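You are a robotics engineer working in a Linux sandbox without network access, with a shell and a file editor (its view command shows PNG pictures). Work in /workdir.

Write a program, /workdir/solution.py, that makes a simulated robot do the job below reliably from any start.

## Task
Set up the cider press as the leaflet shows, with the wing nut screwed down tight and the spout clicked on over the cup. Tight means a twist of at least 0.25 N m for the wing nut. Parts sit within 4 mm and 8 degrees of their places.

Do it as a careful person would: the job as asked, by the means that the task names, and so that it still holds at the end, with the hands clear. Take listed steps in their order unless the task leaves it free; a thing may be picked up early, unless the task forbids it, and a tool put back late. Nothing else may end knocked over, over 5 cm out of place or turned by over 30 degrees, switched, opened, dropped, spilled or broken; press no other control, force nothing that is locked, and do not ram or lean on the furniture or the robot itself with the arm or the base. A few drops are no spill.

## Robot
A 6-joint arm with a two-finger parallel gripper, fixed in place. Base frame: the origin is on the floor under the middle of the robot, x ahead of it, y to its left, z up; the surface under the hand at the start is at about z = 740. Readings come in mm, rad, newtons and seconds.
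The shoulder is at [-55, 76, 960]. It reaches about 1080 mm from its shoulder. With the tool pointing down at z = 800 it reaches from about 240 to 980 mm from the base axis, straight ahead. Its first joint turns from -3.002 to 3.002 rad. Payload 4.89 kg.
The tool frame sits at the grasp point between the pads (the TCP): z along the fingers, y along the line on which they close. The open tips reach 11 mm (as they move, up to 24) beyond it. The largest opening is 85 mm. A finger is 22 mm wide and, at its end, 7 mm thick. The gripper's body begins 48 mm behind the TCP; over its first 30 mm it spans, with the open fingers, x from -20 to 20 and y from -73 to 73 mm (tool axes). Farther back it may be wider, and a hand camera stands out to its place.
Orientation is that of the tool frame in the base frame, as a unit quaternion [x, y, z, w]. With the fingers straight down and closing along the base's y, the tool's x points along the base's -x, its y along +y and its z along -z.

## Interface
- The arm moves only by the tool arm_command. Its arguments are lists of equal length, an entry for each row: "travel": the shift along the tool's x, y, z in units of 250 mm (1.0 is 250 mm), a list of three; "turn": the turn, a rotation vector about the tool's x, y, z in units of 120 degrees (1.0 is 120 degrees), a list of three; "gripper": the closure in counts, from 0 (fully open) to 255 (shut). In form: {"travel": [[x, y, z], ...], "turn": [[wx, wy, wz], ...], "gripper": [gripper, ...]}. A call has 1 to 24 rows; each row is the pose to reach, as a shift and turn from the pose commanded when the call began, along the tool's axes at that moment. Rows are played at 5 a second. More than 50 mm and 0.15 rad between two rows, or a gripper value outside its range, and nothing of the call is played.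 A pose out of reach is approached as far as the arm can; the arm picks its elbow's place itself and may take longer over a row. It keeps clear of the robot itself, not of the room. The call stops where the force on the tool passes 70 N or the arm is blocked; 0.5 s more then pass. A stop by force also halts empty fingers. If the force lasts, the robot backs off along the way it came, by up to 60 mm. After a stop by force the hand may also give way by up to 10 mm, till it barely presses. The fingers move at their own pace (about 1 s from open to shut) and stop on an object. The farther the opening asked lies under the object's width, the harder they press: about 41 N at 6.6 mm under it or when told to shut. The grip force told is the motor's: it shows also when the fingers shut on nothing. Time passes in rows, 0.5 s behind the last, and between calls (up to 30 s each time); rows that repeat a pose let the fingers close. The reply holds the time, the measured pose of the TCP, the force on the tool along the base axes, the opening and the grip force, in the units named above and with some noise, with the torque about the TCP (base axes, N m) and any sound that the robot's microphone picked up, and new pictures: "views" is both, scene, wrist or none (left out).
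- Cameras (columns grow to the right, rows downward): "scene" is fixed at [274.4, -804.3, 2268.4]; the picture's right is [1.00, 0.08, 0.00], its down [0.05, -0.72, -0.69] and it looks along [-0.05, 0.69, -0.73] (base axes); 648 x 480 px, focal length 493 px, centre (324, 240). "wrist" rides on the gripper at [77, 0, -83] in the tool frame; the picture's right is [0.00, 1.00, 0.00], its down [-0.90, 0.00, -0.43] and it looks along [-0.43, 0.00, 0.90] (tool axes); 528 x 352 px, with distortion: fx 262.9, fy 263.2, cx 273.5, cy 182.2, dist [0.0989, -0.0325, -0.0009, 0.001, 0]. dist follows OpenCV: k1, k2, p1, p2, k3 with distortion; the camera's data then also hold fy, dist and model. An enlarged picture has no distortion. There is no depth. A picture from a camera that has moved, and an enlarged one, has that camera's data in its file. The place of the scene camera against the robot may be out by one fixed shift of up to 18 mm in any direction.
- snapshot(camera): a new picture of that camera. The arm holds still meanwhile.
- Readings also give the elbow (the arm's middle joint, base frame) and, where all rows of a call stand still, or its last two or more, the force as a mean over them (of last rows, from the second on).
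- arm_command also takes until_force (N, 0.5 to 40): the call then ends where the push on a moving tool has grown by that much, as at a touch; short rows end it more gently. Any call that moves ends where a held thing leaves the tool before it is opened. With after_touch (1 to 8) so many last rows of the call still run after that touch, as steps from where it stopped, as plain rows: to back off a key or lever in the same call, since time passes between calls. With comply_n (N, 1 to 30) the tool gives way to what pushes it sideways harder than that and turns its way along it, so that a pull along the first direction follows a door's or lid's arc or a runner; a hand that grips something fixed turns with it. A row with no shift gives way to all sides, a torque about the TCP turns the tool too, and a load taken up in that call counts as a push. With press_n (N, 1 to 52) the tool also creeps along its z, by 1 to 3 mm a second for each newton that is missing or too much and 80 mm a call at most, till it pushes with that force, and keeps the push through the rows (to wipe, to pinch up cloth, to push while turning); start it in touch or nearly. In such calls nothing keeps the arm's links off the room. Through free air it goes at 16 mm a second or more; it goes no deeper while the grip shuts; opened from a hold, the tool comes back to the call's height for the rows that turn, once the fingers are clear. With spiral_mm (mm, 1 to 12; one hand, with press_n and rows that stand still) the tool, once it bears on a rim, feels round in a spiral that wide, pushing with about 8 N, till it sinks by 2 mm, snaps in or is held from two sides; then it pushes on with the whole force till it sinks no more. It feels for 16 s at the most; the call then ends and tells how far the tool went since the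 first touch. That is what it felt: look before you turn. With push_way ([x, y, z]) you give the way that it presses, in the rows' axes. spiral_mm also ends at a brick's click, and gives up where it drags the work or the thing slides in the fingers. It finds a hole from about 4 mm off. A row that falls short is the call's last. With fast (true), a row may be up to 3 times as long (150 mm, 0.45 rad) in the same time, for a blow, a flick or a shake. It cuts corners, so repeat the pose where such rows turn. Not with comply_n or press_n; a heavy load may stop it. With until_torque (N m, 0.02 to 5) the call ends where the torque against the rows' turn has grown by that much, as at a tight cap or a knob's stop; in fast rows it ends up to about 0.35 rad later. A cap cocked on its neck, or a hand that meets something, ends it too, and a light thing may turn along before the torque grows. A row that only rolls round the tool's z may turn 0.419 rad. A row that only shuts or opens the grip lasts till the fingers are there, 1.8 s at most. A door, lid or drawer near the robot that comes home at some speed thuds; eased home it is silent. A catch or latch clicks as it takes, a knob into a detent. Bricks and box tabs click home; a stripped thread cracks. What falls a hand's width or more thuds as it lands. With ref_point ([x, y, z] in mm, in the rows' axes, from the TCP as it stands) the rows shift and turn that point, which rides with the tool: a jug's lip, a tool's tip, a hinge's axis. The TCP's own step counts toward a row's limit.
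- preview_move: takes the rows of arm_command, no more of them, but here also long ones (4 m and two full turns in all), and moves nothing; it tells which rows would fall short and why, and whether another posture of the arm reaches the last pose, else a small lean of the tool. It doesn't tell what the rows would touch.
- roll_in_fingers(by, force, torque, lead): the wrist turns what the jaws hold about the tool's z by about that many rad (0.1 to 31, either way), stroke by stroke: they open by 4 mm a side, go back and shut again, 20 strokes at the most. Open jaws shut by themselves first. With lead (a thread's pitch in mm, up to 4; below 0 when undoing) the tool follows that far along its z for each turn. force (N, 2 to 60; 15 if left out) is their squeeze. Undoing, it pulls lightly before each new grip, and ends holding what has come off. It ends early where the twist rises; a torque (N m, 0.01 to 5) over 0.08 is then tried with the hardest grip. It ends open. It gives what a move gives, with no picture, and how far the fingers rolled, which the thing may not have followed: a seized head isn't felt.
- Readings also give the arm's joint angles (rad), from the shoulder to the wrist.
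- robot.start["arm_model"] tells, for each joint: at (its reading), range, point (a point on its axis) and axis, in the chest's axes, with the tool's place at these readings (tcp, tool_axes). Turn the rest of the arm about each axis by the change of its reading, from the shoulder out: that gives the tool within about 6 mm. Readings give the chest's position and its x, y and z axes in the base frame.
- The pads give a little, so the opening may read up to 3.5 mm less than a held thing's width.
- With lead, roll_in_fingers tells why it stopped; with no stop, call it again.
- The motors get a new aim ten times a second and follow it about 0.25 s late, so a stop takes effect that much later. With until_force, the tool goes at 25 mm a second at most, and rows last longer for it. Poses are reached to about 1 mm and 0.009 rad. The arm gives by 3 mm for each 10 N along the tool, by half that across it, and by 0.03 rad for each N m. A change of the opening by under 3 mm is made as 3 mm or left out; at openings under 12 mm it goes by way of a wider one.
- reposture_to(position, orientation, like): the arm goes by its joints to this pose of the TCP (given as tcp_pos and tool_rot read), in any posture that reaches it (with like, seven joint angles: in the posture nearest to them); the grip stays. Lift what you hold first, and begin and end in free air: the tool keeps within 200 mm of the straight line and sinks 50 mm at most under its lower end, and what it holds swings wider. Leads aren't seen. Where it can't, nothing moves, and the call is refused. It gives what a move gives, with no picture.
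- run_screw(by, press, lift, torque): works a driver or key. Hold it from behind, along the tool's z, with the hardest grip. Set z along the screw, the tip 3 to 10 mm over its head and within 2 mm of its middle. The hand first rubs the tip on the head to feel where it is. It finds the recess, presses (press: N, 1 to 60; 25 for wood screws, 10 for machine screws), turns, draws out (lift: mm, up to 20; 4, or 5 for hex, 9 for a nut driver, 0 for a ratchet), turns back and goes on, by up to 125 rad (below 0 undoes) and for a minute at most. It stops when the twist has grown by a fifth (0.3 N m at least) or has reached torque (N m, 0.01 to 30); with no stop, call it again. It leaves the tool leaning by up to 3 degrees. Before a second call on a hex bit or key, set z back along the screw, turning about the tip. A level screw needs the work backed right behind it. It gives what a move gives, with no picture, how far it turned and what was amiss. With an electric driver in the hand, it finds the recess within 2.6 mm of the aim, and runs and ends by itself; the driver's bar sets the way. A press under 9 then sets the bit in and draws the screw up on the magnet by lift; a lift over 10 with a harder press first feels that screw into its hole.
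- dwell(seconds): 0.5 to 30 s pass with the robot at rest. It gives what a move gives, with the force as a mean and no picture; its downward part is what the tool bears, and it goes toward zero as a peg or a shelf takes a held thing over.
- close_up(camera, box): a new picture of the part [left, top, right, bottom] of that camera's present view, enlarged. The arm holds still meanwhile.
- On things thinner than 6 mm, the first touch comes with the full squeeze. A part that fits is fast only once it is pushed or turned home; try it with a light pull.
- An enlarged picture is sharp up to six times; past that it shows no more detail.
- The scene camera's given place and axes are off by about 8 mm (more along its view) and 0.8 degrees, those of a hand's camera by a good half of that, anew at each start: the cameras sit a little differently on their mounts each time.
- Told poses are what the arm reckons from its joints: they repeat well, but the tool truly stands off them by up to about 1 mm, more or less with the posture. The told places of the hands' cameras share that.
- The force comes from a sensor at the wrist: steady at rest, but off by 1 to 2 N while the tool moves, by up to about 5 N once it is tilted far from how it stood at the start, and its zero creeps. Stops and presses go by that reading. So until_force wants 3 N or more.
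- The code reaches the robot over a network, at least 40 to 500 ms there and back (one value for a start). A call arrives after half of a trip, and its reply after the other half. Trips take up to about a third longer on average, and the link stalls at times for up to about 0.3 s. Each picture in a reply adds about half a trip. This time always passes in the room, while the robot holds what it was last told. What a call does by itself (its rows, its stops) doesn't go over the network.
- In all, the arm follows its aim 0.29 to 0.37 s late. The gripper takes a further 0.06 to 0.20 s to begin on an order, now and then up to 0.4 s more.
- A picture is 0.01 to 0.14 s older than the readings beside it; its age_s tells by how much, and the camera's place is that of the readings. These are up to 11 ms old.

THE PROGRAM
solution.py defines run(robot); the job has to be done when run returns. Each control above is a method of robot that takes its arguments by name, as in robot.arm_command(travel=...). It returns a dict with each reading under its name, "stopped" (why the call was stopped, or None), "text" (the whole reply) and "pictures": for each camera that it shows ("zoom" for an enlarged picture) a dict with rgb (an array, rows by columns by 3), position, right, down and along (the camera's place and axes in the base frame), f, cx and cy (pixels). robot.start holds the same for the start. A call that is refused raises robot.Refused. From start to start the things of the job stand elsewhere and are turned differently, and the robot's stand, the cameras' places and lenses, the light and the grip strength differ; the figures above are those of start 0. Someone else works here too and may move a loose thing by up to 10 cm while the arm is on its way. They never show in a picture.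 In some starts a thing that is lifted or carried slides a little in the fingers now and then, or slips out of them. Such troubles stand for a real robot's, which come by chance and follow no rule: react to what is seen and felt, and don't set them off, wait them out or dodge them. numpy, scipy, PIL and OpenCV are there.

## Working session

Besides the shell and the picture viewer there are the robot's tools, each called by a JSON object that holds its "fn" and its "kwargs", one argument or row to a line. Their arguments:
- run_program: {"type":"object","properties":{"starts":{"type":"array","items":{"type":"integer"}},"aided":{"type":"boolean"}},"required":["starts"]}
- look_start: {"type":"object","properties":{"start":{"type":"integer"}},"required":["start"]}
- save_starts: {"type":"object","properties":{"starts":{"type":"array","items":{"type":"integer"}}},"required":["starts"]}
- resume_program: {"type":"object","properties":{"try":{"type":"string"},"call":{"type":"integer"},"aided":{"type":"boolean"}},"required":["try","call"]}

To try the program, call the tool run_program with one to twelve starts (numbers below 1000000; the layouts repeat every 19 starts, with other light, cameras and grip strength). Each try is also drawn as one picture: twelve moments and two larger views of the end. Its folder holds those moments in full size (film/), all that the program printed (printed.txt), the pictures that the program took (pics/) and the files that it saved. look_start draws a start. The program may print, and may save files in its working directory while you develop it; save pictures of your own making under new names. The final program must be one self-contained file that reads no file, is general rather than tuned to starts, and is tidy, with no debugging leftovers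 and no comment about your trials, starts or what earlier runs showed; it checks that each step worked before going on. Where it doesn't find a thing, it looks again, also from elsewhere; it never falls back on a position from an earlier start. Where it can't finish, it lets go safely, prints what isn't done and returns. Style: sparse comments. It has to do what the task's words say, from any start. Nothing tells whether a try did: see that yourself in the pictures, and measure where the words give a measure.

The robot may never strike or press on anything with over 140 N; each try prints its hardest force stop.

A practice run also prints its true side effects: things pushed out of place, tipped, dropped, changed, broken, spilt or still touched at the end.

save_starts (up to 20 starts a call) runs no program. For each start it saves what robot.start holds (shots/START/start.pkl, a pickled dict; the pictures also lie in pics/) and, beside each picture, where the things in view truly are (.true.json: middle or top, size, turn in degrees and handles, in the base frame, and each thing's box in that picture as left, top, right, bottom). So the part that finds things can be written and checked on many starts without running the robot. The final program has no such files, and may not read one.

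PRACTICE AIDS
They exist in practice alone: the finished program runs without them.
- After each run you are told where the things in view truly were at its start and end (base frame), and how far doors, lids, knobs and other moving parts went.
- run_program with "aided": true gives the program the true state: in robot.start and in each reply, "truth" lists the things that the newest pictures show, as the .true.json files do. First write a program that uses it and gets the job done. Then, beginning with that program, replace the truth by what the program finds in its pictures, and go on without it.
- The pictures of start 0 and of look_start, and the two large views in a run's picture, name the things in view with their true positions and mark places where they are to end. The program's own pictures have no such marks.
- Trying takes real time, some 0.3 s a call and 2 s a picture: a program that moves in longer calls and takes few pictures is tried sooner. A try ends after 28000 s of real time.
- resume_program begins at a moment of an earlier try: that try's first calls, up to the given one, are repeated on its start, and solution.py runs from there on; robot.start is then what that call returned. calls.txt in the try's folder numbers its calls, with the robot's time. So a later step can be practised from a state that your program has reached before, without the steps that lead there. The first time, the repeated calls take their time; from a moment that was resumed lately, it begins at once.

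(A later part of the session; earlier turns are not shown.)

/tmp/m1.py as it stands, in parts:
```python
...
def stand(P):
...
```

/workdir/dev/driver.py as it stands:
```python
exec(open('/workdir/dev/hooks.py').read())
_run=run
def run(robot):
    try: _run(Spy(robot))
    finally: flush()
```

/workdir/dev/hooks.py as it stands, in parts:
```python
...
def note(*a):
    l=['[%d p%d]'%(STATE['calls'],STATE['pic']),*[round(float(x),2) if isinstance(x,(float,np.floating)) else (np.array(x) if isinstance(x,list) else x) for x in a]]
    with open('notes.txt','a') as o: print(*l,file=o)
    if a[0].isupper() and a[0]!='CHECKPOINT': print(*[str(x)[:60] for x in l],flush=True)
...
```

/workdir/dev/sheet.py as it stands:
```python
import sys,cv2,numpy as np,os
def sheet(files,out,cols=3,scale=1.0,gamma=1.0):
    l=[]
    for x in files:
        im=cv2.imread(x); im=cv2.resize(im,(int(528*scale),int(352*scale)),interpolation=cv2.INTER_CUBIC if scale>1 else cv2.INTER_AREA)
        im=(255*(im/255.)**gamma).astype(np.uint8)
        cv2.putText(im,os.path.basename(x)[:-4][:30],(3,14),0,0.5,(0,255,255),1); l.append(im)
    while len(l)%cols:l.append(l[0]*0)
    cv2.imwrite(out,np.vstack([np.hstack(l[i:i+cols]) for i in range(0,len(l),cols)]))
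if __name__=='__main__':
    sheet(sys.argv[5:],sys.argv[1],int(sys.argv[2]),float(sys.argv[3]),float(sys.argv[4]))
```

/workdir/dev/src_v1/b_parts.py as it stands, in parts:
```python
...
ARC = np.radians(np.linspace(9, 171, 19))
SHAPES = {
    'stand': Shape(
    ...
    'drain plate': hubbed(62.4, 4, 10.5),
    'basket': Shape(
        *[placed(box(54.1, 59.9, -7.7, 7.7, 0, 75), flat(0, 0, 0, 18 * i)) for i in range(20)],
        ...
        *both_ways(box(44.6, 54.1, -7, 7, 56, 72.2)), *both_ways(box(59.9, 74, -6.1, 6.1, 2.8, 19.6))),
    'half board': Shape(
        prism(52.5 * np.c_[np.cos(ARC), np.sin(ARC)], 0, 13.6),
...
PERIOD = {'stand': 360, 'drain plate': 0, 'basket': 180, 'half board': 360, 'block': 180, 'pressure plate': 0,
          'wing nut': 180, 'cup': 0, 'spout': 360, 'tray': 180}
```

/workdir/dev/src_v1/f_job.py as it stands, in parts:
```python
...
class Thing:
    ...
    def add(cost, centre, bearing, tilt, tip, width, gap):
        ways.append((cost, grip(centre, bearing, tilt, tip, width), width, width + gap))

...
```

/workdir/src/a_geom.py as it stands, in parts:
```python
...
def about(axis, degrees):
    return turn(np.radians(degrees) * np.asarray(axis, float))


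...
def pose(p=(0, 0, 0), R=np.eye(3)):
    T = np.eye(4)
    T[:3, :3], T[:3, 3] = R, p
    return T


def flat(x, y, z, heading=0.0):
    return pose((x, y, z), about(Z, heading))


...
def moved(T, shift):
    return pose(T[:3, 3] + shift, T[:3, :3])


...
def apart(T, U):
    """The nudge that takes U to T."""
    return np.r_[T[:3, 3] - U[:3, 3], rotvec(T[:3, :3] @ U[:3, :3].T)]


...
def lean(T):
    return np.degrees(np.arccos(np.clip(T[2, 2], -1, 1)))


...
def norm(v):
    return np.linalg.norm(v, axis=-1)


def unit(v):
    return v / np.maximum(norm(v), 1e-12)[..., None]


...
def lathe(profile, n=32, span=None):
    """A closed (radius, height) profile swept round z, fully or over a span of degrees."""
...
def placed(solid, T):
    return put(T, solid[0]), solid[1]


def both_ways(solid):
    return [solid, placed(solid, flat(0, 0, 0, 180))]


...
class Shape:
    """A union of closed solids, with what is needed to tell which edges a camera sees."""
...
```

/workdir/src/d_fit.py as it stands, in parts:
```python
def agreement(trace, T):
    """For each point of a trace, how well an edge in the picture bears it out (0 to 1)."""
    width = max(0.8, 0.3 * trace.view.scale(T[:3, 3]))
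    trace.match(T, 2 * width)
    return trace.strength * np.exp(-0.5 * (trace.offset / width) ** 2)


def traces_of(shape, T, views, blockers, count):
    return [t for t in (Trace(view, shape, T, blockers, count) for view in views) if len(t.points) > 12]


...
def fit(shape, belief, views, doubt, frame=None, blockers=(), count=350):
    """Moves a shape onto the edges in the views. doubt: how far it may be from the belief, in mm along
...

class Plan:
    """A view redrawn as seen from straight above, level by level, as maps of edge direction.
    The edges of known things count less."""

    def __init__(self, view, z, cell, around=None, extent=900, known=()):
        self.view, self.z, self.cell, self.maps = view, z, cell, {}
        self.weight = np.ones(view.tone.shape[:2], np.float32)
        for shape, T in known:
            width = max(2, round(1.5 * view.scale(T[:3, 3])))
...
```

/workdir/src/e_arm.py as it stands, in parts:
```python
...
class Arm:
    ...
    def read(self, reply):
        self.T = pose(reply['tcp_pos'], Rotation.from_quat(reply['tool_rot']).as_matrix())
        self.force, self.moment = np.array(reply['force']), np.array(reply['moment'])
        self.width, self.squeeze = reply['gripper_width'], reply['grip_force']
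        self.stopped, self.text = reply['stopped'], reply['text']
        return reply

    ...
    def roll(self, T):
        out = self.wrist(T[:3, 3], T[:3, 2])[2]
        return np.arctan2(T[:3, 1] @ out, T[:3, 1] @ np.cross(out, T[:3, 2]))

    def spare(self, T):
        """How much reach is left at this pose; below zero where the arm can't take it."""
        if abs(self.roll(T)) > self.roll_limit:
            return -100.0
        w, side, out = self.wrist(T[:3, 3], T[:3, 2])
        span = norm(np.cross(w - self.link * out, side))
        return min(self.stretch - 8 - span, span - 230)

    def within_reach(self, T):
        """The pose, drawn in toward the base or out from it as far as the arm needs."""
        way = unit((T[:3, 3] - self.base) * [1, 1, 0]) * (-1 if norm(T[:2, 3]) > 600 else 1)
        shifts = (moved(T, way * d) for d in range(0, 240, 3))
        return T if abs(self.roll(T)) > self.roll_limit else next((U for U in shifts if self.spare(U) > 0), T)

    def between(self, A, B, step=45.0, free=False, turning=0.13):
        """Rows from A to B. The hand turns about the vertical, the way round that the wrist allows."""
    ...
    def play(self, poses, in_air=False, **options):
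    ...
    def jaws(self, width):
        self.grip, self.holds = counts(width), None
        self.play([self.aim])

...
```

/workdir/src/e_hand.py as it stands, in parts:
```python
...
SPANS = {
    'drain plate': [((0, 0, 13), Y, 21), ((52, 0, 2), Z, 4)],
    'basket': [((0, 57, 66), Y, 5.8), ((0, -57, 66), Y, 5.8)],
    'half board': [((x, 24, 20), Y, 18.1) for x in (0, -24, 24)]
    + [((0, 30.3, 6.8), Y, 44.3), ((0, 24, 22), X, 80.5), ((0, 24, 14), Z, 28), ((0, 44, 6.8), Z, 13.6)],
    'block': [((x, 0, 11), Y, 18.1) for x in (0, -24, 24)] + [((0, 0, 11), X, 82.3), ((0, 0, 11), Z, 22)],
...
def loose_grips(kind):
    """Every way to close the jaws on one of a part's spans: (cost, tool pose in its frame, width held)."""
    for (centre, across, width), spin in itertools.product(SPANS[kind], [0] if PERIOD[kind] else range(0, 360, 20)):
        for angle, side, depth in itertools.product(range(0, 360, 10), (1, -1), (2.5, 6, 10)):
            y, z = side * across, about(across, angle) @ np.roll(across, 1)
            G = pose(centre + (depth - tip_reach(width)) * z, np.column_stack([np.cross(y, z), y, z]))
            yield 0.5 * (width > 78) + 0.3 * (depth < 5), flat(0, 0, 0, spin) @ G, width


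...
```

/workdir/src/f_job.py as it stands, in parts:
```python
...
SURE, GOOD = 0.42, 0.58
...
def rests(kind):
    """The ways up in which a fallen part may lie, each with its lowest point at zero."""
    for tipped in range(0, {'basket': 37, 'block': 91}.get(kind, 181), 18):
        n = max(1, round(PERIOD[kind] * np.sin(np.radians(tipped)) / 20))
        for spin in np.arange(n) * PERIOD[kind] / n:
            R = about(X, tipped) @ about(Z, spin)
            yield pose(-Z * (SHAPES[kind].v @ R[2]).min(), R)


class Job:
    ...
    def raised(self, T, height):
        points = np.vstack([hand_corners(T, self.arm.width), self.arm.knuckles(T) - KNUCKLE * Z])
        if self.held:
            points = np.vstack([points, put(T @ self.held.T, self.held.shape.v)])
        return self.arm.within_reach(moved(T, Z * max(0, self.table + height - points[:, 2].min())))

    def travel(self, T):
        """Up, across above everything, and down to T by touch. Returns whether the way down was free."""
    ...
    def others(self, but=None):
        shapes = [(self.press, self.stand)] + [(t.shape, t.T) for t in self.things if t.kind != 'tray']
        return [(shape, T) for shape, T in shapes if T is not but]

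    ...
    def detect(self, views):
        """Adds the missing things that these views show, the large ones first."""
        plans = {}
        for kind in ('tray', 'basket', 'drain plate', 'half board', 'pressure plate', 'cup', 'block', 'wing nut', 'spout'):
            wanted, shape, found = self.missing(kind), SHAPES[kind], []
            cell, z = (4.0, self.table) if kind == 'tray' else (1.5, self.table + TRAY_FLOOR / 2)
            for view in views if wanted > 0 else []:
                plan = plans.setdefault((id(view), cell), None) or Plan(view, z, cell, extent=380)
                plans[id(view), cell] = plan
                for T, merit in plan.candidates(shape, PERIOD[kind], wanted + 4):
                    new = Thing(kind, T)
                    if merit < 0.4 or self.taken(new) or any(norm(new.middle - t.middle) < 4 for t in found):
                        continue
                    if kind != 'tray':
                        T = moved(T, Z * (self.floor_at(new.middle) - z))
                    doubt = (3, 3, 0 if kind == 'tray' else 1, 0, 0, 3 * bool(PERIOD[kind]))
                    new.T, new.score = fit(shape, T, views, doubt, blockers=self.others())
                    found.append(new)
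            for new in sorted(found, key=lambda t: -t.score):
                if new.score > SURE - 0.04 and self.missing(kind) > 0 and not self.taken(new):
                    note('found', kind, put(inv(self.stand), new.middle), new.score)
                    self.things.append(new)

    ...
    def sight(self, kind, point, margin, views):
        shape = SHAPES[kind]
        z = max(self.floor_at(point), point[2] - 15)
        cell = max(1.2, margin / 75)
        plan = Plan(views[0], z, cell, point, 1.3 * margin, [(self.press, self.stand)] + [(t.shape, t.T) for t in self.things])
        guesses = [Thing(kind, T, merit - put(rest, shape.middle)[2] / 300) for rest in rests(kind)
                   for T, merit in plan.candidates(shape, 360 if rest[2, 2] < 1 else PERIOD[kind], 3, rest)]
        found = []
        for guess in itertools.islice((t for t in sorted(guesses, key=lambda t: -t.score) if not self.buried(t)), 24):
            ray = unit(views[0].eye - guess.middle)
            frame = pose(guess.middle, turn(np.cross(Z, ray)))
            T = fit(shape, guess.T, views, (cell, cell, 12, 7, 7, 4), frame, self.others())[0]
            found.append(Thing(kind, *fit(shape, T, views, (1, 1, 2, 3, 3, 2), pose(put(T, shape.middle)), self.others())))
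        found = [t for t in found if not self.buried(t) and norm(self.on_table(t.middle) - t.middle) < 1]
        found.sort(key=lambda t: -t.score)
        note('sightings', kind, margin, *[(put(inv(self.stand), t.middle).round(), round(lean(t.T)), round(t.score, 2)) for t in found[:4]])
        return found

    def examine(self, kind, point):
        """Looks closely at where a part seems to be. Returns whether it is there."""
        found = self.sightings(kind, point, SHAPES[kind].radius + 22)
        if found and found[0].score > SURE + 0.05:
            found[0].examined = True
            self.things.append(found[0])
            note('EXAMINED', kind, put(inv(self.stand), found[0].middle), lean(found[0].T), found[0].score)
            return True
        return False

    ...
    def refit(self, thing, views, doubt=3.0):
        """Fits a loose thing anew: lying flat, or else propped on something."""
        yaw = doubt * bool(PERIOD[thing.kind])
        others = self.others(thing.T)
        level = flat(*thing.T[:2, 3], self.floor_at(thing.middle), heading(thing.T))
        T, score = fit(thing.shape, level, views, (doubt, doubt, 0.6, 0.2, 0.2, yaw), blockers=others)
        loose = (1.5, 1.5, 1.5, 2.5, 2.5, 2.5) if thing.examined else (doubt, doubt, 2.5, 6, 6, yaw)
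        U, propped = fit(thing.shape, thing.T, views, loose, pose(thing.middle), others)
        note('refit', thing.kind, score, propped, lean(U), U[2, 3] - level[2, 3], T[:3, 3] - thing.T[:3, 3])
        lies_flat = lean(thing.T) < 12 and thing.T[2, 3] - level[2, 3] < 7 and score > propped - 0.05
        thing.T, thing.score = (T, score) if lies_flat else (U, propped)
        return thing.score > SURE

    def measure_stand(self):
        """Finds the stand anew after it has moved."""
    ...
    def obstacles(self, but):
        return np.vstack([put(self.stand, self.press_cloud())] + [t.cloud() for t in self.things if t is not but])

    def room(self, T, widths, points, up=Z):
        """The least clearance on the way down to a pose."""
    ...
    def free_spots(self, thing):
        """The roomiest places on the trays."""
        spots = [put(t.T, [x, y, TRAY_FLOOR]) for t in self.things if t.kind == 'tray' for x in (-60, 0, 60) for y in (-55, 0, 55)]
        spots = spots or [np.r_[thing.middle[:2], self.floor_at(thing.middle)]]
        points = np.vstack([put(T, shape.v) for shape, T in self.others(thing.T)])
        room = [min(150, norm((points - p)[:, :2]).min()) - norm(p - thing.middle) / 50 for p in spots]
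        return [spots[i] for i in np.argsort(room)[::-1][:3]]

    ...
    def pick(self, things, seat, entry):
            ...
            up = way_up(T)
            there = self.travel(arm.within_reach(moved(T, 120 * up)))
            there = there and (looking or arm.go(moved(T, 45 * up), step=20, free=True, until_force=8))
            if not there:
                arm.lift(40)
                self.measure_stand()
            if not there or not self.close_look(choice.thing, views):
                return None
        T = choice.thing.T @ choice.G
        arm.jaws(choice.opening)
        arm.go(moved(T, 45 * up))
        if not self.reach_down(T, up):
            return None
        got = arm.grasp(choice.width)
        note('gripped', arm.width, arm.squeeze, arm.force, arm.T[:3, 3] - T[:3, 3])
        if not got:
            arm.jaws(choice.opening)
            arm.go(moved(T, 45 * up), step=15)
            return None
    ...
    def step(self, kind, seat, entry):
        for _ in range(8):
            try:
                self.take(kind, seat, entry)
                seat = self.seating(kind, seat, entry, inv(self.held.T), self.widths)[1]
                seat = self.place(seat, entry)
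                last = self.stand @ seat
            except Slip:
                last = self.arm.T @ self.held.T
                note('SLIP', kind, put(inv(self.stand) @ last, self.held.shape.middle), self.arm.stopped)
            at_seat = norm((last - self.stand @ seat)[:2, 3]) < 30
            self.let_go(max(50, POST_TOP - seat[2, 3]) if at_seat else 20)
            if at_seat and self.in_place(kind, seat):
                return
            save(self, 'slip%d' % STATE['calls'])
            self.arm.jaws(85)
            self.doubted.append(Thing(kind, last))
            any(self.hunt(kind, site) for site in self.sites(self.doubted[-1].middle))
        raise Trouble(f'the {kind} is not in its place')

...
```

View /workdir/runs/021_start3/exam_006.jpg

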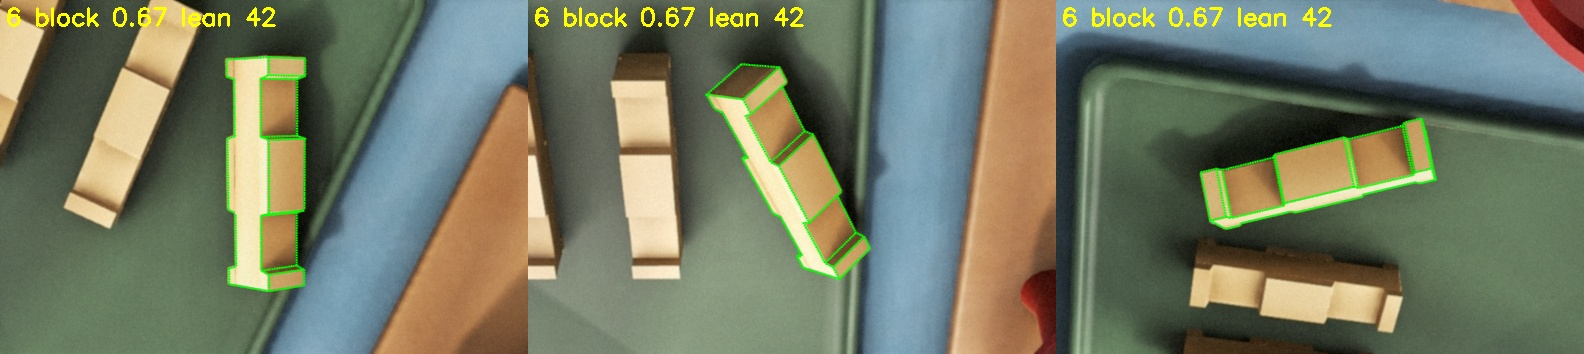

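```bash
cd /workdir; cat > dev/drops.py <<'E'
# practice only: lets parts go on purpose, to exercise the recovery
def inject(modes,seed,chance=1.0,kinds=None):
    old=Job.line_up; done=set()
    def line_up(self,seat,entry):
        n=len(self.fitted); arm=self.arm
        rng=np.random.default_rng([seed,n,int(abs(self.arm.base[0]*7+self.stand[0,3]*3+self.stand[1,3]))//20])
        if n in done or rng.random()>chance or (kinds and self.held.kind not in kinds): return old(self,seat,entry)
        done.add(n); mode=rng.choice(list(modes))
        A=self.raised(arm.aim,POST_TOP+25); B=self.raised(self.stand@seat@inv(self.held.T),POST_TOP+25)
        if mode=='A': arm.go(arm.within_reach(moved(arm.aim,Z*rng.uniform(0,200))),free=True)
        elif mode=='B':
            rows=arm.between(A,B,20,free=True); arm.go(A,free=True); arm.play(rows[:max(1,int(len(rows)*rng.uniform(0.2,0.8)))])
        elif mode=='P':
            rows=arm.between(A,B,20,free=True); arm.go(A,free=True); arm.play(rows[:max(1,int(len(rows)*rng.uniform(0.75,1.0)))])
        elif mode=='C':
            spot=self.free_spots(self.held)[0]; best=None
            for _ in range(400):
                R=about(Z,rng.uniform(0,360))@about(unit(np.r_[rng.normal(size=2),0]),rng.uniform(40,88))@np.diag([-1.,1,-1])
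                T=self.raised(pose(spot,R),rng.uniform(15,70)+20)
                if arm.spare(T)>10 and abs(arm.roll(T))<2.5 and lean(T@self.held.T)>rng.uniform(60,110) and self.room(T,(85,),self.obstacles(None))>5: best=T; break
            if best is not None: self.travel(best)
        note('DROP',mode,self.held.kind,put(inv(self.stand)@arm.T@self.held.T,self.held.shape.middle).round())
        arm.jaws(min(85,arm.width+14)); arm.robot.dwell(seconds=1.0)
        raise Slip
    Job.line_up=line_up
E
sed -i "s/note('SLIP', kind, put(inv(self.stand) @ last, self.held.shape.middle), self.arm.stopped)/note('SLIP' if self.arm.stopped else 'slip', kind, put(inv(self.stand) @ last, self.held.shape.middle).round())/; s/note('EXAMINED', kind, put(inv(self.stand), found\[0\].middle), lean(found\[0\].T), found\[0\].score)/note('EXAMINED', kind, put(inv(self.stand), found[0].middle).round(), round(lean(found[0].T)), found[0].score)/" src/f_job.py
sed -i "s/(put(inv(self.stand), t.middle).round(), round(lean(t.T)), round(t.score, 2)) for t in found\[:4\]/(*put(inv(self.stand), t.middle).astype(int).tolist(), round(lean(t.T)), round(t.score, 2)) for t in found[:24:4]/" src/f_job.py
cat > solution.py <<'E'
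exec(open('/workdir/dev/driver.py').read())
exec(open('/workdir/dev/drops.py').read())
inject('AB',1)
E
```

```text
(no output)
```

{"fn": "run_program", "kwargs": {
  "starts": [0,4,9,12]
}}

```text
start 0: the program ran to its end; ended at 864 s after 366 calls; force stops 0; side effects: none; picture: runs/022_start0/film.png
truly, at the start (base frame, mm): cider press stand middle [614.0, 317.0, 852.0], turned -45.0 degrees; drain plate middle [421.0, 414.0, 756.0], turned -45.0 degrees; apple pulp basket middle [412.0, 582.0, 783.0], turned -45.0 degrees; half board middle [818.0, 228.0, 760.0], turned -45.0 degrees; half board middle [914.0, 132.0, 760.0], turned -45.0 degrees; press block middle [690.0, 163.0, 757.0], turned 45.0 degrees; press block middle [724.0, 129.0, 757.0], turned 45.0 degrees; press block middle [746.0, 50.0, 757.0], turned -24.0 degrees; press block middle [815.0, 141.0, 757.0], turned 147.0 degrees; pressure plate middle [872.0, 45.0, 756.0], turned -45.0 degrees; cider cup middle [552.0, 511.0, 766.0], turned 120.0 degrees; wing nut middle [822.0, -89.0, 754.0], turned -3.0 degrees; juice spout middle [270.0, 487.0, 758.0], turned 22.0 degrees; painted tray middle [412.0, 504.0, 747.0], turned -45.0 degrees; coffee jug middle [337.0, 973.0, 975.0], turned 45.0 degrees
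truly, at the end (base frame, mm): cider press stand middle [614.0, 317.0, 852.0], turned -45.0 degrees; drain plate middle [638.0, 341.0, 818.0], turned -118.0 degrees; apple pulp basket middle [440.0, 483.0, 783.0], turned -45.0 degrees; half board middle [818.0, 228.0, 760.0], turned -45.0 degrees; half board middle [914.0, 132.0, 760.0], turned -45.0 degrees; press block middle [690.0, 163.0, 757.0], turned 45.0 degrees; press block middle [724.0, 129.0, 757.0], turned 45.0 degrees; press block middle [746.0, 50.0, 757.0], turned -24.0 degrees; press block middle [815.0, 141.0, 757.0], turned 147.0 degrees; pressure plate middle [872.0, 45.0, 756.0], turned -45.0 degrees; cider cup middle [568.0, 498.0, 766.0], turned 86.0 degrees; wing nut middle [822.0, -89.0, 754.0], turned -3.0 degrees; juice spout middle [267.0, 487.0, 758.0], turned 22.0 degrees; painted tray middle [410.0, 504.0, 747.0], turned -45.0 degrees; cider press leaflet middle [864.0, 571.0, 873.0], turned -34.0 degrees
[36 p12] DROP A drain plate [-205. -103.  133.]
[54 p18] EXAMINED drain plate [-204. -102.   16.] 1 0.69
[97 p25] DROP B basket [-230.    8.  286.]
[115 p31] EXAMINED basket [-218.    6.   63.] 22 0.6
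[180 p43] EXAMINED basket [-224.   -7.   43.] 0 0.61
[193 p45] SLIP basket [-224.   -7.   76.]
[209 p51] EXAMINED basket [-218.   -5.   43.] 0 0.61
Stopped: the basket could not be taken. Not done: basket, half board, half board, block, block, block, block, pressure plate, wing nut, cup, spout

start 4: the program ran to its end; ended at 741 s after 340 calls; force stops 0; side effects: none; picture: runs/022_start4/film.png
truly, at the start (base frame, mm): cider press stand middle [614.0, 317.0, 852.0], turned -45.0 degrees; drain plate middle [404.0, 413.0, 756.0], turned -41.0 degrees; apple pulp basket middle [385.0, 580.0, 783.0], turned -41.0 degrees; half board middle [818.0, 228.0, 760.0], turned -45.0 degrees; half board middle [914.0, 132.0, 760.0], turned -45.0 degrees; press block middle [689.0, 175.0, 757.0], turned -137.0 degrees; press block middle [703.0, 106.0, 757.0], turned -120.0 degrees; press block middle [817.0, -8.0, 757.0], turned 103.0 degrees; press block middle [792.0, 61.0, 757.0], turned 45.0 degrees; pressure plate middle [872.0, 45.0, 756.0], turned -45.0 degrees; cider cup middle [491.0, 504.0, 766.0], turned -41.0 degrees; wing nut middle [713.0, -34.0, 754.0], turned 4.0 degrees; painted tray middle [390.0, 503.0, 747.0], turned -41.0 degrees; painted tray middle [801.0, 115.0, 747.0], turned -45.0 degrees
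truly, at the end (base frame, mm): cider press stand middle [614.0, 317.0, 852.0], turned -45.0 degrees; drain plate middle [638.0, 341.0, 818.0], turned -148.0 degrees; apple pulp basket middle [392.0, 490.0, 783.0], turned -36.0 degrees; half board middle [818.0, 228.0, 760.0], turned -45.0 degrees; half board middle [914.0, 132.0, 760.0], turned -45.0 degrees; press block middle [689.0, 175.0, 757.0], turned -137.0 degrees; press block middle [703.0, 106.0, 757.0], turned -120.0 degrees; press block middle [817.0, -8.0, 757.0], turned 103.0 degrees; press block middle [792.0, 61.0, 757.0], turned 45.0 degrees; pressure plate middle [872.0, 45.0, 756.0], turned -45.0 degrees; cider cup middle [511.0, 543.0, 772.0], turned -30.0 degrees; wing nut middle [713.0, -34.0, 754.0], turned 4.0 degrees; juice spout middle [318.0, 490.0, 758.0], turned 180.0 degrees; painted tray middle [383.0, 503.0, 747.0], turned -42.0 degrees
[37 p12] DROP A drain plate [-216. -117.  133.]
[55 p18] EXAMINED drain plate [-217. -117.   15.] 0 0.69
[98 p25] DROP B basket [-249.   -8.  286.]
[116 p31] EXAMINED basket [-251.  -17.   62.] 21 0.58
[154 p39] EXAMINED basket [-253.  -34.   42.] 0 0.61
[183 p47] EXAMINED basket [-245.  -35.   43.] 0 0.62
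Stopped: the basket could not be taken. Not done: basket, half board, half board, block, block, block, block, pressure plate, wing nut, cup, spout

start 9: the program ran to its end; ended at 600 s after 256 calls; force stops 0; side effects: none; picture: runs/022_start9/film.png
truly, at the start (base frame, mm): cider press stand middle [578.0, 352.0, 852.0], turned -45.0 degrees; drain plate middle [385.0, 449.0, 756.0], turned -45.0 degrees; apple pulp basket middle [377.0, 617.0, 783.0], turned -45.0 degrees; half board middle [782.0, 263.0, 760.0], turned -45.0 degrees; half board middle [879.0, 167.0, 760.0], turned -45.0 degrees; press block middle [655.0, 198.0, 757.0], turned 45.0 degrees; press block middle [689.0, 164.0, 757.0], turned 45.0 degrees; press block middle [723.0, 130.0, 757.0], turned 45.0 degrees; press block middle [757.0, 96.0, 757.0], turned 45.0 degrees; pressure plate middle [837.0, 80.0, 756.0], turned -45.0 degrees; cider cup middle [494.0, 529.0, 766.0], turned -45.0 degrees; wing nut middle [803.0, -48.0, 757.0], turned 125.0 degrees; juice spout middle [312.0, 510.0, 758.0], turned -76.0 degrees; painted tray middle [766.0, 151.0, 747.0], turned -45.0 degrees
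truly, at the end (base frame, mm): cider press stand middle [578.0, 352.0, 852.0], turned -45.0 degrees; drain plate middle [603.0, 377.0, 818.0], turned -136.0 degrees; apple pulp basket middle [489.0, 430.0, 812.0], turned -102.0 degrees; half board middle [782.0, 263.0, 760.0], turned -45.0 degrees; half board middle [879.0, 167.0, 760.0], turned -45.0 degrees; press block middle [655.0, 198.0, 757.0], turned 45.0 degrees; press block middle [689.0, 164.0, 757.0], turned 45.0 degrees; press block middle [723.0, 130.0, 757.0], turned 45.0 degrees; press block middle [757.0, 96.0, 757.0], turned 45.0 degrees; pressure plate middle [837.0, 80.0, 756.0], turned -45.0 degrees; cider cup middle [482.0, 556.0, 766.0], turned -53.0 degrees; wing nut middle [803.0, -48.0, 757.0], turned 125.0 degrees; juice spout middle [311.0, 512.0, 758.0], turned -76.0 degrees; painted tray middle [766.0, 151.0, 747.0], turned -45.0 degrees
[37 p12] DROP B drain plate [-113.  -57.  258.]
[55 p18] EXAMINED drain plate [-122.  -59.   52.] 39 0.57
[97 p25] DROP B basket [-92.   2. 286.]
Stopped: the basket was not found. Not done: basket, half board, half board, block, block, block, block, pressure plate, wing nut, cup, spout

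start 12: the program ran to its end; ended at 898 s after 361 calls; force stops 0; side effects: none; picture: runs/022_start12/film.png
truly, at the start (base frame, mm): cider press stand middle [614.0, 388.0, 852.0], turned -45.0 degrees; drain plate middle [420.0, 553.0, 756.0], turned -50.0 degrees; apple pulp basket middle [427.0, 722.0, 783.0], turned -50.0 degrees; half board middle [818.0, 292.0, 760.0], turned -45.0 degrees; half board middle [914.0, 196.0, 760.0], turned -45.0 degrees; press block middle [690.0, 226.0, 757.0], turned 45.0 degrees; press block middle [724.0, 192.0, 757.0], turned 45.0 degrees; press block middle [832.0, 192.0, 757.0], turned 135.0 degrees; press block middle [777.0, -30.0, 751.0], turned 164.0 degrees; pressure plate middle [872.0, 108.0, 756.0], turned -45.0 degrees; cider cup middle [526.0, 650.0, 766.0], turned 142.0 degrees; wing nut middle [807.0, 49.0, 760.0], turned -45.0 degrees; juice spout middle [314.0, 685.0, 758.0], turned 67.0 degrees
truly, at the end (base frame, mm): cider press stand middle [614.0, 388.0, 852.0], turned -45.0 degrees; drain plate middle [638.0, 412.0, 818.0], turned -129.0 degrees; apple pulp basket middle [432.0, 778.0, 783.0], turned -54.0 degrees; half board middle [818.0, 292.0, 760.0], turned -45.0 degrees; half board middle [914.0, 196.0, 760.0], turned -45.0 degrees; press block middle [690.0, 226.0, 757.0], turned 45.0 degrees; press block middle [724.0, 192.0, 757.0], turned 45.0 degrees; press block middle [832.0, 192.0, 757.0], turned 135.0 degrees; press block middle [777.0, -30.0, 751.0], turned 164.0 degrees; pressure plate middle [872.0, 108.0, 756.0], turned -45.0 degrees; cider cup middle [527.0, 688.0, 766.0], turned 142.0 degrees; wing nut middle [807.0, 49.0, 760.0],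 turned -45.0 degrees; juice spout middle [314.0, 722.0, 758.0], turned 68.0 degrees; painted tray middle [421.0, 682.0, 747.0], turned -50.0 degrees; coffee jug middle [337.0, 1044.0, 975.0], turned 45.0 degrees; blue t-shirt middle [638.0, 944.0, 773.0], its own corners (two of the hem, then the upper outer ends) [[594.0, 897.0, 741.0], [635.0, 932.0, 741.0], [733.0, 900.0, 741.0], [549.0, 958.0, 741.0]], the middle of its top edge [694.0, 983.0, 742.0], 18% lying open
[36 p12] DROP A drain plate [-254.  -55.  199.]
[54 p18] EXAMINED drain plate [-254.  -54.   15.] 1 0.71
[95 p25] SLIP basket [-369.   71.   74.]
[111 p31] EXAMINED basket [-374.   78.   43.] 0 0.58
[124 p33] SLIP basket [-374.   78.   77.]
[141 p39] EXAMINED basket [-378.   69.   43.] 0 0.6
[172 p47] EXAMINED basket [-370.   71.   43.] 0 0.62
[185 p49] SLIP basket [-370.   70.   82.]
[202 p55] EXAMINED basket [-367.   77.   43.] 0 0.62
Stopped: the basket could not be taken. Not done: basket, half board, half board, block, block, block, block, pressure plate, wing nut, cup, spout
```

```bash
cd /workdir; sed -n '/CHECKPOINT s1/,$p' runs/022_start12/notes.txt | grep -v "refit [csd]" | cut -c1-150 | head -70; echo; sed -n '/CHECKPOINT s1/,/CHECKPOINT s2/p' runs/019_start12/notes.txt | cut -c1-150
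```

```text
[82 p23] CHECKPOINT s1
[83 p23] plan basket 0.91
[86 p24] refit basket 0.56 0.59 0.3 -1.37 [-0.89 -0.36 -0.99]
[86 p24] plan basket 0.87
[89 p25] refit basket 0.47 0.51 0.54 -0.68 [0.24 0.19 0.24]
[89 p25] refit basket 0.5 0.5 0.28 -0.72 [-0.13 -0.24 -0.11]
[94 p25] gripped 16.4 25.2 [-0.4  1.1  0.4] [-0.2  -0.46  0.63]
[95 p25] SLIP basket [-369.   71.   74.]
[98 p25] CHECKPOINT slip98
[105 p28] sightings basket 150 (-374, 78, 43, 0, 0.65) (-378, 65, 60, 18, 0.28) (-378, 61, 81, 34, 0.25) (-379, 47, 67, 38, 0.23)
[111 p31] sightings basket 103.96 (-374, 78, 43, 0, 0.58) (-379, 59, 63, 13, 0.24) (-359, 68, 49, 10, 0.22) (-368, 79, 82, 40, 0.21) (-350, 58, 90, 33
[111 p31] EXAMINED basket [-374.   78.   43.] 0 0.58
[112 p31] plan basket 0.99
[115 p32] refit basket 0.56 0.59 0.23 -0.71 [ 0.2  -0.59  0.02]
[115 p32] plan basket 0.87
[118 p33] refit basket 0.5 0.52 0.49 -0.92 [-0.72 -0.44 -0.22]
[118 p33] refit basket 0.48 0.47 0.47 -1.16 [ 0.56  0.78 -0.28]
[123 p33] gripped 16.0 25.0 [0.4 1.8 1. ] [0.16 0.15 0.5 ]
[124 p33] SLIP basket [-374.   78.   77.]
[127 p33] CHECKPOINT slip127
[134 p36] sightings basket 150 (-378, 69, 43, 0, 0.67) (-389, 51, 42, 6, 0.25) (-383, 53, 77, 34, 0.23) (-359, 46, 69, 40, 0.2)
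[141 p39] sightings basket 103.96 (-378, 69, 42, 0, 0.6) (-369, 74, 65, 21, 0.25) (-393, 37, 65, 22, 0.22) (-390, 47, 53, 4, 0.21) (-375, 74, 86, 40, 
[141 p39] EXAMINED basket [-378.   69.   43.] 0 0.6
[142 p39] plan basket 1.04
[146 p40] refit basket 0.57 0.59 0.29 -1.15 [-0.69 -0.97  0.03]
[146 p40] plan basket 0.87
[149 p41] refit basket 0.47 0.51 0.45 -0.95 [-0.31  0.14 -0.13]
[149 p41] refit basket 0.51 0.52 0.56 -1.0 [ 0.25  0.11 -0.04]
[154 p41] gripped 16.7 25.1 [-0.1  0.9 -0.1] [-0.33 -0.11  0.13]
[155 p41] slip basket [-378.   69.   83.]
[158 p41] CHECKPOINT slip158
[165 p44] sightings basket 150 (-369, 70, 43, 0, 0.67) (-382, 56, 36, 1, 0.26) (-376, 54, 70, 34, 0.25) (-357, 57, 42, 7, 0.24) (-357, 70, 76, 31, 0.2
[172 p47] sightings basket 103.96 (-369, 71, 43, 0, 0.62) (-378, 64, 74, 28, 0.24) (-388, 62, 64, 19, 0.23) (-382, 62, 89, 38, 0.22) (-363, 49, 74, 17
[172 p47] EXAMINED basket [-370.   71.   43.] 0 0.62
[173 p47] plan basket 1.05
[177 p48] refit basket 0.58 0.59 0.28 -1.14 [-0.66 -0.44 -0.12]
[177 p48] plan basket 0.87
[179 p49] refit basket 0.49 0.51 0.54 -0.45 [-0.39  0.23  0.35]
[179 p49] refit basket 0.5 0.5 0.19 -0.45 [ 0.08 -0.12 -0.09]
[184 p49] gripped 16.4 25.1 [ 0.3 -0.3  0.4] [-0.2  -0.11  0.23]
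[185 p49] SLIP basket [-370.   70.   82.]
[188 p49] CHECKPOINT slip188
[195 p52] sightings basket 150 (-367, 76, 42, 0, 0.64) (-374, 60, 56, 21, 0.26) (-370, 58, 54, 11, 0.24) (-384, 63, 41, 3, 0.24) (-387, 43, 62, 17, 0.
[202 p55] sightings basket 103.96 (-367, 77, 43, 0, 0.62) (-356, 78, 67, 19, 0.23) (-378, 73, 78, 35, 0.22) (-353, 75, 80, 41, 0.21) (-351, 74, 87, 38
[202 p55] EXAMINED basket [-367.   77.   43.] 0 0.62
[203 p55] plan basket 1.08
[207 p56] refit basket 0.57 0.6 0.17 -1.01 [-0.82  0.06 -0.22]
[207 p56] plan basket 0.87
[210 p57] refit basket 0.48 0.49 0.11 -0.63 [ 0.38 -0.07  0.04]
[210 p57] refit basket 0.5 0.5 0.05 -0.64 [-0.22 -0.01 -0.01]
[215 p57] gripped 5.9 24.7 [-0.9 -1.9 -0.5] [-0.44 -0.34  0.27]
[218 p57] plan basket 0.87
[220 p58] refit basket 0.58 0.58 0.16 -0.41 [-0.05  4.38  0.3 ]
[220 p58] plan basket 0.87
[223 p59] refit basket 0.48 0.49 0.1 -0.82 [-0.03 -0.24 -0.38]
[223 p59] refit basket 0.5 0.5 0.26 -0.83 [ 0.3   0.25 -0.03]
[228 p59] gripped 5.9 23.3 [-1.  0.  0.] [ 0.14 -0.49  0.46]
[231 p59] plan basket 0.87
[233 p60] refit basket 0.58 0.6 0.21 -0.57 [-0.    3.63  0.26]
[233 p60] plan basket 0.87
[236 p61] refit basket 0.49 0.49 0.13 -0.71 [ 0.17  0.42 -0.11]
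[236 p61] refit basket 0.52 0.51 0.1 -0.63 [-0.02 -0.17 -0.01]
[241 p61] gripped 5.9 23.0 [-0.6 -1.4  0.4] [-0.13 -0.11  0.35]
[244 p61] plan basket 0.87
[246 p62] refit basket 0.58 0.58 0.18 -0.45 [-0.24  4.36  0.26]
[246 p62] plan basket 0.87
[249 p63] refit basket 0.5 0.5 0.52 -0.71 [-0.06  0.13 -0.22]
[249 p63] refit basket 0.52 0.54 0.19 -0.66 [ 0.27  0.02 -0.06]
[254 p63] gripped 5.9 24.3 [-0.6  0.6 -0.4] [-0.18 -0.58 -0.17]
[257 p63] plan basket 0.87

[49 p15] CHECKPOINT s1
[50 p15] plan basket 0.88
[53 p16] refit basket 0.61 0.64 0.3 -1.18 [-0.02 -0.91 -0.92]
[53 p16] plan basket 0.87
[55 p17] refit basket 0.52 0.56 0.51 -0.57 [-0.46  0.22  0.4 ]
[55 p17] refit basket 0.53 0.54 0.43 -0.62 [ 0.11 -0.13 -0.1 ]
[60 p17] gripped 15.1 24.9 [0.4 1.2 0.3] [0.34 0.57 0.23]
[61 p17] lifted 15.1 24.8 [ 0.4  0.3 -6. ] [-0.2  -0.19 -0.02]
[64 p18] held [ 0.39 -2.81  2.6 ] [ 1.99 -1.   -0.65] [0.49 0.49 0.49]
[65 p19] stand [0.33 0.83 0.25] -0.36 0.59
[65 p19] off [-2.96  1.25  2.62] [0.84 2.14 0.65]
[67 p20] held [ 0.07  0.07 -0.14] [-0.05  0.06  0.07] [0.49 0.49 0.49]
[68 p21] stand [0.39 0.78 0.14] -0.32 0.6
[68 p21] off [ 0.46  0.25 -0.9 ] [-0.13  0.03  0.11]
[70 p21] lower 155.4 [  0.01  -0.   155.73] [0.3 0.3 1.6] False
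[71 p21] lower 144.4 [  0.01  -0.5  144.63] [-0.7  0.3  0.5] False
[73 p21] lower 4 [0.41 0.1  3.83] [-0.1  0.1  1.8] False
[74 p21] lower -3 [0.11 0.1  0.53] [-1.1 -0.2  2.7] True
[79 p22] seated basket [ 0.19  0.34 -0.1 ] [ 0.35 -0.1   0.13] 0.68 0.59
[79 p22] CHECKPOINT s2
[418 p81] CHECKPOINT s10
[419 p81] plan cup -0.2
[422 p82] refit cup 0.75 0.78 0.72 1.05 [-0.42 -1.02  0.23]
[422 p82] plan cup -0.2
[424 p83] refit cup 0.86 0.87 0.24 0.63 [-0.17 -0.26  0.23]
[424 p83] refit cup 0.78 0.79 0.31 0.56 [ 0.04  0.05 -0.02]
[429 p83] gripped 53.3 21.8 [-1.1 -0.3  0.6] [0.09 0.57 0.52]
[430 p83] lifted 53.3 22.0 [-0.9 -0.3 -0.8] [ 0.03 -0.13  0.01]
[433 p84] held [0.8  0.   0.63] [0.06 0.13 0.03] [0.77 0.77 0.77]
[434 p85] stand [-0.32  0.57 -0.58] 0.07 0.62
[434 p85] off [0.74 0.27 0.15] [-0.1  -0.06 -0.02]
[436 p85] lower 5.9 [ 0.11 -0.34  6.05] [-0.2  0.  -0.6] False
[437 p85] lower 3 [ 0.21 -0.14  3.15] [ 0.2 -0.1  0. ] False
[438 p85] lower -3 [0.11 0.16 0.65] [ 0.5 -0.6  1. ] True
[443 p86] seated cup [0.96 0.52 1.22] [ 0.2  -0.21 -0.  ] 0.77 0.54
[443 p86] CHECKPOINT s11
[444 p86] plan spout 0.0
[448 p87] refit spout 0.67 0.71 2.64 -0.33 [ 0.14 -0.45 -0.03]
[448 p87] plan spout -0.2
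[450 p88] refit spout 0.81 0.85 1.95 -0.5 [ 0.25 -0.64  0.11]
[450 p88] refit spout 0.63 0.7 2.1 -0.77 [-0.07  0.05 -0.07]
[455 p88] gripped 28.1 25.6 [-0.4  0.2  0.5] [ 0.07 -0.3   0.72]
[456 p88] lifted 28.1 24.8 [-0.8 -0.5 -0.9] [ 0.04 -0.13 -0.01]
[460 p89] held [-0.12  0.3   0.33] [-0.7   0.04 -0.02] [0.83 0.83 0.83]
[461 p90] stand [ 0.42  0.74 -0.69] 0.07 0.55
[461 p90] off [ 0.33 -0.33 -0.57] [-0.48 -0.44 -0.16]
[463 p90] lower 16.4 [ 0.17  0.19 16.28] [0.3 0.2 0.5] False
[464 p90] lower 5.4 [ 0.07 -0.01  5.38] [-0.1  0.3  0. ] False
[465 p90] lower 4 [-0.13  0.19  4.28] [-0.6  0.2  0.1] False
[466 p90] lower -3 [0.77 0.99 1.38] [0.7 0.6 0.7] True
[468 p90] back [-1.2 -2.   0.1]
[469 p90] back [-2.3 -3.2 -0.1]
[471 p90] push [-0.09  0.53 -0.3 ] [-2.  -2.7  2.3] False
[472 p90] push [ 0.01  0.53 -0.5 ] [-2.4 -3.   5. ] False
[473 p90] push [ 0.21  0.63 -0.5 ] [-3.  -3.1  7.1] False
[474 p90] push [ 0.31  0.73 -0.5 ] [-2.5 -3.   7.2] False
[475 p90] push [ 0.51  0.33 -1.  ] [-4.  -3.3 12.1] False
[476 p90] push [ 0.71  0.53 -1.  ] [-3.6 -3.1 11.8] False
[477 p90] push [ 0.51  0.53 -1.1 ] [-2.8 -2.9 13.5] False
[478 p90] push [ 0.11  0.23 -1.9 ] [-4.3 -1.8 13.4] True
[484 p91] seated spout [-1.63 -1.14  0.35] [ 1.95 -1.2  -0.08] 0.79 0.5
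[484 p91] CHECKPOINT s12
```

```bash
cd /workdir; python3 dev/sheet.py /tmp/a.png 3 0.9 1 runs/019_start12/fit_016.jpg runs/019_start12/fit_017.jpg runs/019_start12/fit_018.jpg runs/022_start12/fit_024.jpg runs/022_start12/fit_025.jpg runs/022_start12/fit_059.jpg; grep -A1 "^\[9[345]\]" runs/022_start12/log.txt | cut -c1-420;  grep -A1 "^\[\(59\|60\|61\)\]" runs/019_start12/log.txt | cut -c1-420
```

```text
[93] arm_command {'until_force': 5}
   clock: 237.5 | tcp_pos: [439.2, 670.3, 832.6] | tool_rot: [-0.18, 0.931, 0.059, 0.311] | force: [0.2, 0.6, -0.3] | moment: [-0.03, 0.0, -0.05] | gripper_width: 28.4 | grip_force: 0.2 | joint angles: [0.991, 0.78, 0.0, 1.618, 2.948, 1.923, 0.508] | elbow: [217.9, 254.1, 1262.0] | joints allow a turn about the tool's z of: [2.443, -3.491] | chest position: [0.0, 0.0, 959.9] | chest axes: [[1.0, 0.0, 0.0], [0.0, 1.0,
[94] arm_command {}
   clock: 239.2 | tcp_pos: [439.0, 670.3, 832.9] | tool_rot: [-0.181, 0.93, 0.061, 0.315] | force: [-0.4, 1.1, 0.4] | mean force: [-0.16, 1.08, 0.24] | moment: [-0.08, -0.01, 0.01] | gripper_width: 16.4 | grip_force: 25.2 | joint angles: [0.991, 0.782, 0.0, 1.621, 2.964, 1.925, 0.504] | elbow: [217.9, 254.1, 1262.0] | joints allow a turn about the tool's z of: [2.443, -3.491] | chest position: [0.0, 0.0, 959.9] | che
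[95] arm_command {}
   clock: 240.9 | tcp_pos: [439.1, 671.4, 862.9] | tool_rot: [-0.179, 0.93, 0.059, 0.315] | force: [0.5, 0.0, -0.2] | moment: [0.04, 0.02, -0.02] | gripper_width: 4.9 | grip_force: 0.0 | joint angles: [0.993, 0.733, 0.0, 1.613, 2.902, 1.929, 0.508] | elbow: [208.8, 241.9, 1276.0] | joints allow a turn about the tool's z of: [2.443, -3.491] | chest position: [0.0, 0.0, 959.9] | chest axes: [[1.0, 0.0, 0.0], [0.0, 1.0,
[59] arm_command {'until_force': 5}
   clock: 148.5 | tcp_pos: [455.2, 677.6, 831.9] | tool_rot: [-0.324, 0.892, 0.109, 0.297] | force: [0.6, 1.0, 0.2] | moment: [-0.11, 0.06, -0.06] | gripper_width: 29.2 | grip_force: 0.0 | joint angles: [0.911, 0.778, 0.0, 1.651, 3.061, 1.696, 0.173] | elbow: [237.2, 239.9, 1263.2] | joints allow a turn about the tool's z of: [2.793, -3.142] | chest position: [0.0, 0.0, 959.9] | chest axes: [[1.0, 0.0, 0.0], [0.0, 1.
[60] arm_command {}
   clock: 150.4 | tcp_pos: [455.1, 677.7, 832.1] | tool_rot: [-0.324, 0.892, 0.109, 0.297] | force: [0.4, 1.2, 0.3] | mean force: [0.62, 1.07, 0.25] | moment: [-0.09, -0.04, -0.12] | gripper_width: 15.1 | grip_force: 24.9 | joint angles: [0.911, 0.777, 0.0, 1.651, 3.061, 1.696, 0.173] | elbow: [237.2, 239.9, 1263.2] | joints allow a turn about the tool's z of: [2.793, -3.142] | chest position: [0.0, 0.0, 959.9] | che
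[61] arm_command {}
   clock: 152.6 | tcp_pos: [455.1, 677.4, 872.1] | tool_rot: [-0.324, 0.891, 0.109, 0.299] | force: [0.4, 0.3, -6.0] | moment: [-0.2, -0.19, -0.02] | gripper_width: 15.1 | grip_force: 24.8 | joint angles: [0.911, 0.709, 0.0, 1.646, 2.991, 1.698, 0.171] | elbow: [224.0, 223.0, 1283.0] | joints allow a turn about the tool's z of: [2.793, -3.142] | chest position: [0.1, 0.1, 959.9] | chest axes: [[1.0, 0.0, -0.0001], [0
```

View /tmp/a.png

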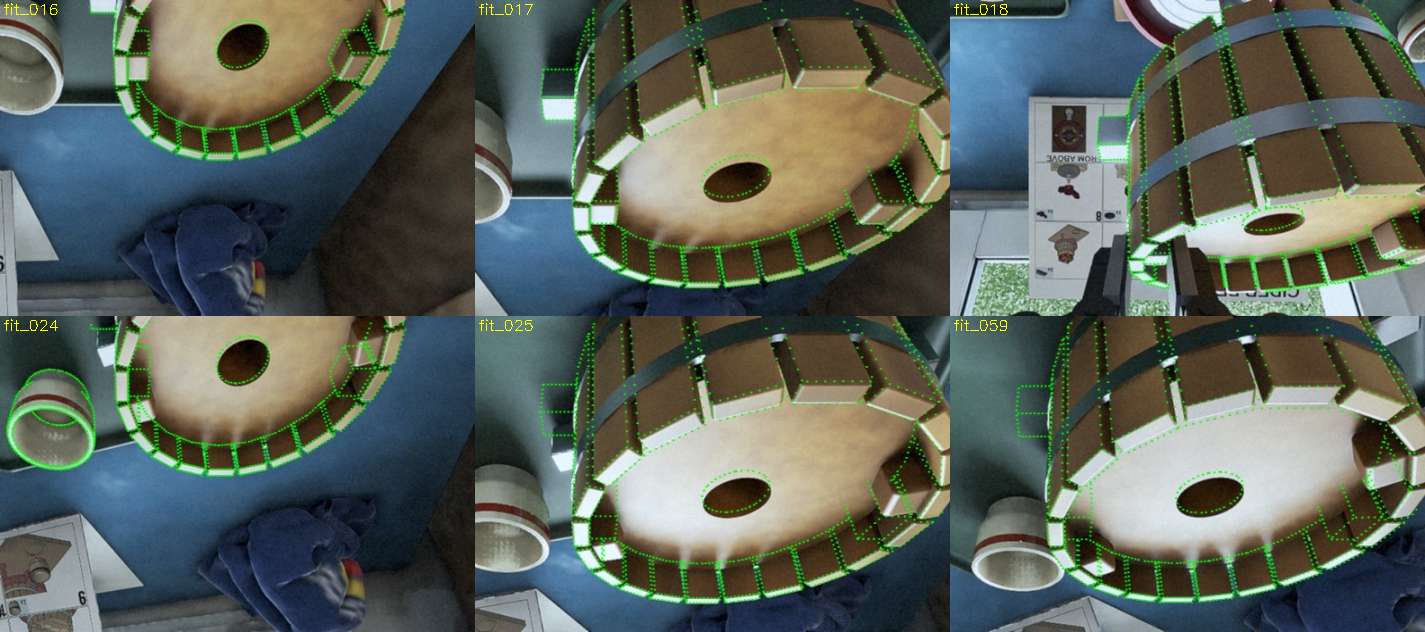

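```bash
cd /workdir; python3 - <<'E'
p='src/b_parts.py'; s=open(p).read()
old=s[s.index("    'basket': Shape("):s.index("    'half board': Shape(")]
s=s.replace(old,"    'basket': Shape(*TUB.solids, *LUGS.solids),\n")
s=s.replace("SHAPES = {","""TUB = Shape(*[placed(box(54.1, 59.9, -7.7, 7.7, 0, 75), flat(0, 0, 0, 18 * i)) for i in range(20)],
            lathe([(12, 1), (54.1, 1), (54.1, 56.3), (12, 56.3)], 20))
LUGS = Shape(*both_ways(box(44.6, 54.1, -7, 7, 56, 72.2)), *both_ways(box(59.9, 74, -6.1, 6.1, 2.8, 19.6)))
SHAPES = {""")
open(p,'w').write(s)
p='src/d_fit.py'; s=open(p).read()
s=s.replace('''class Plan:''','''def by_lugs(T, views, blockers):
    """The basket's staves look the same after a turn by any number of them; its lugs tell how it stands."""
    def merit(U):
        return sum(np.sum(agreement(t, U) - 0.3) for t in traces_of(LUGS, U, views, [(TUB, U), *blockers], 700))

    note('lugs', [round(merit(T @ flat(0, 0, 0, a))) for a in range(0, 180, 18)])
    return max((T @ flat(0, 0, 0, a) for a in range(0, 180, 18)), key=merit)


class Plan:''')
open(p,'w').write(s)
p='src/f_job.py'; s=open(p).read()
s=s.replace('''        thing.T, thing.score = (T, score) if lies_flat else (U, propped)
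''','''        thing.T, thing.score = (T, score) if lies_flat else (U, propped)
        if thing.kind == 'basket':
            thing.T = by_lugs(thing.T, views, others)
''')
s=s.replace('''        T = choice.thing.T @ choice.G
        arm.jaws(choice.opening)
''','''        planned, T = T, choice.thing.T @ choice.G
        if norm(apart(T, planned)[:3]) > 8:
            return None
        arm.jaws(choice.opening)
''')
s=s.replace("{'basket': 37, 'block': 91}.get(kind, 181)","91 if kind == 'block' else 181")
s=s.replace('''        if found and found[0].score > SURE + 0.05:
''','''        if found and found[0].score > SURE + 0.05 * (kind != 'basket'):
''')
s=s.replace('''        found.sort(key=lambda t: -t.score)
''','''        found.sort(key=lambda t: -t.score)
        for thing in found[:1] if kind == 'basket' else []:
            thing.T = by_lugs(thing.T, views, self.others())
''')
s=s.replace("                    new.T, new.score = fit(shape, T, views, doubt, blockers=self.others())\n","""                    new.T, new.score = fit(shape, T, views, doubt, blockers=self.others())
                    if kind == 'basket':
                        new.T = by_lugs(new.T, views, self.others())
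""")
open(p,'w').write(s)
p='src/e_hand.py'; s=open(p).read()
s=s.replace("'basket': [((0, 57, 66), Y, 5.8), ((0, -57, 66), Y, 5.8)],","'basket': [((0, 57, 67), Y, 5.8)],")
s=s.replace("    for (centre, across, width), spin in itertools.product(SPANS[kind], [0] if PERIOD[kind] else range(0, 360, 20)):","    spins = range(0, 360, 18) if kind == 'basket' or not PERIOD[kind] else [0]\n    for (centre, across, width), spin in itertools.product(SPANS[kind], spins):")
open(p,'w').write(s)
E
cat > solution.py <<'E'
exec(open('/workdir/dev/driver.py').read())
exec(open('/workdir/dev/drops.py').read())
inject('AB',1,kinds=['half board','block','pressure plate','wing nut','cup','spout'])
E
```

```text
(no output)
```

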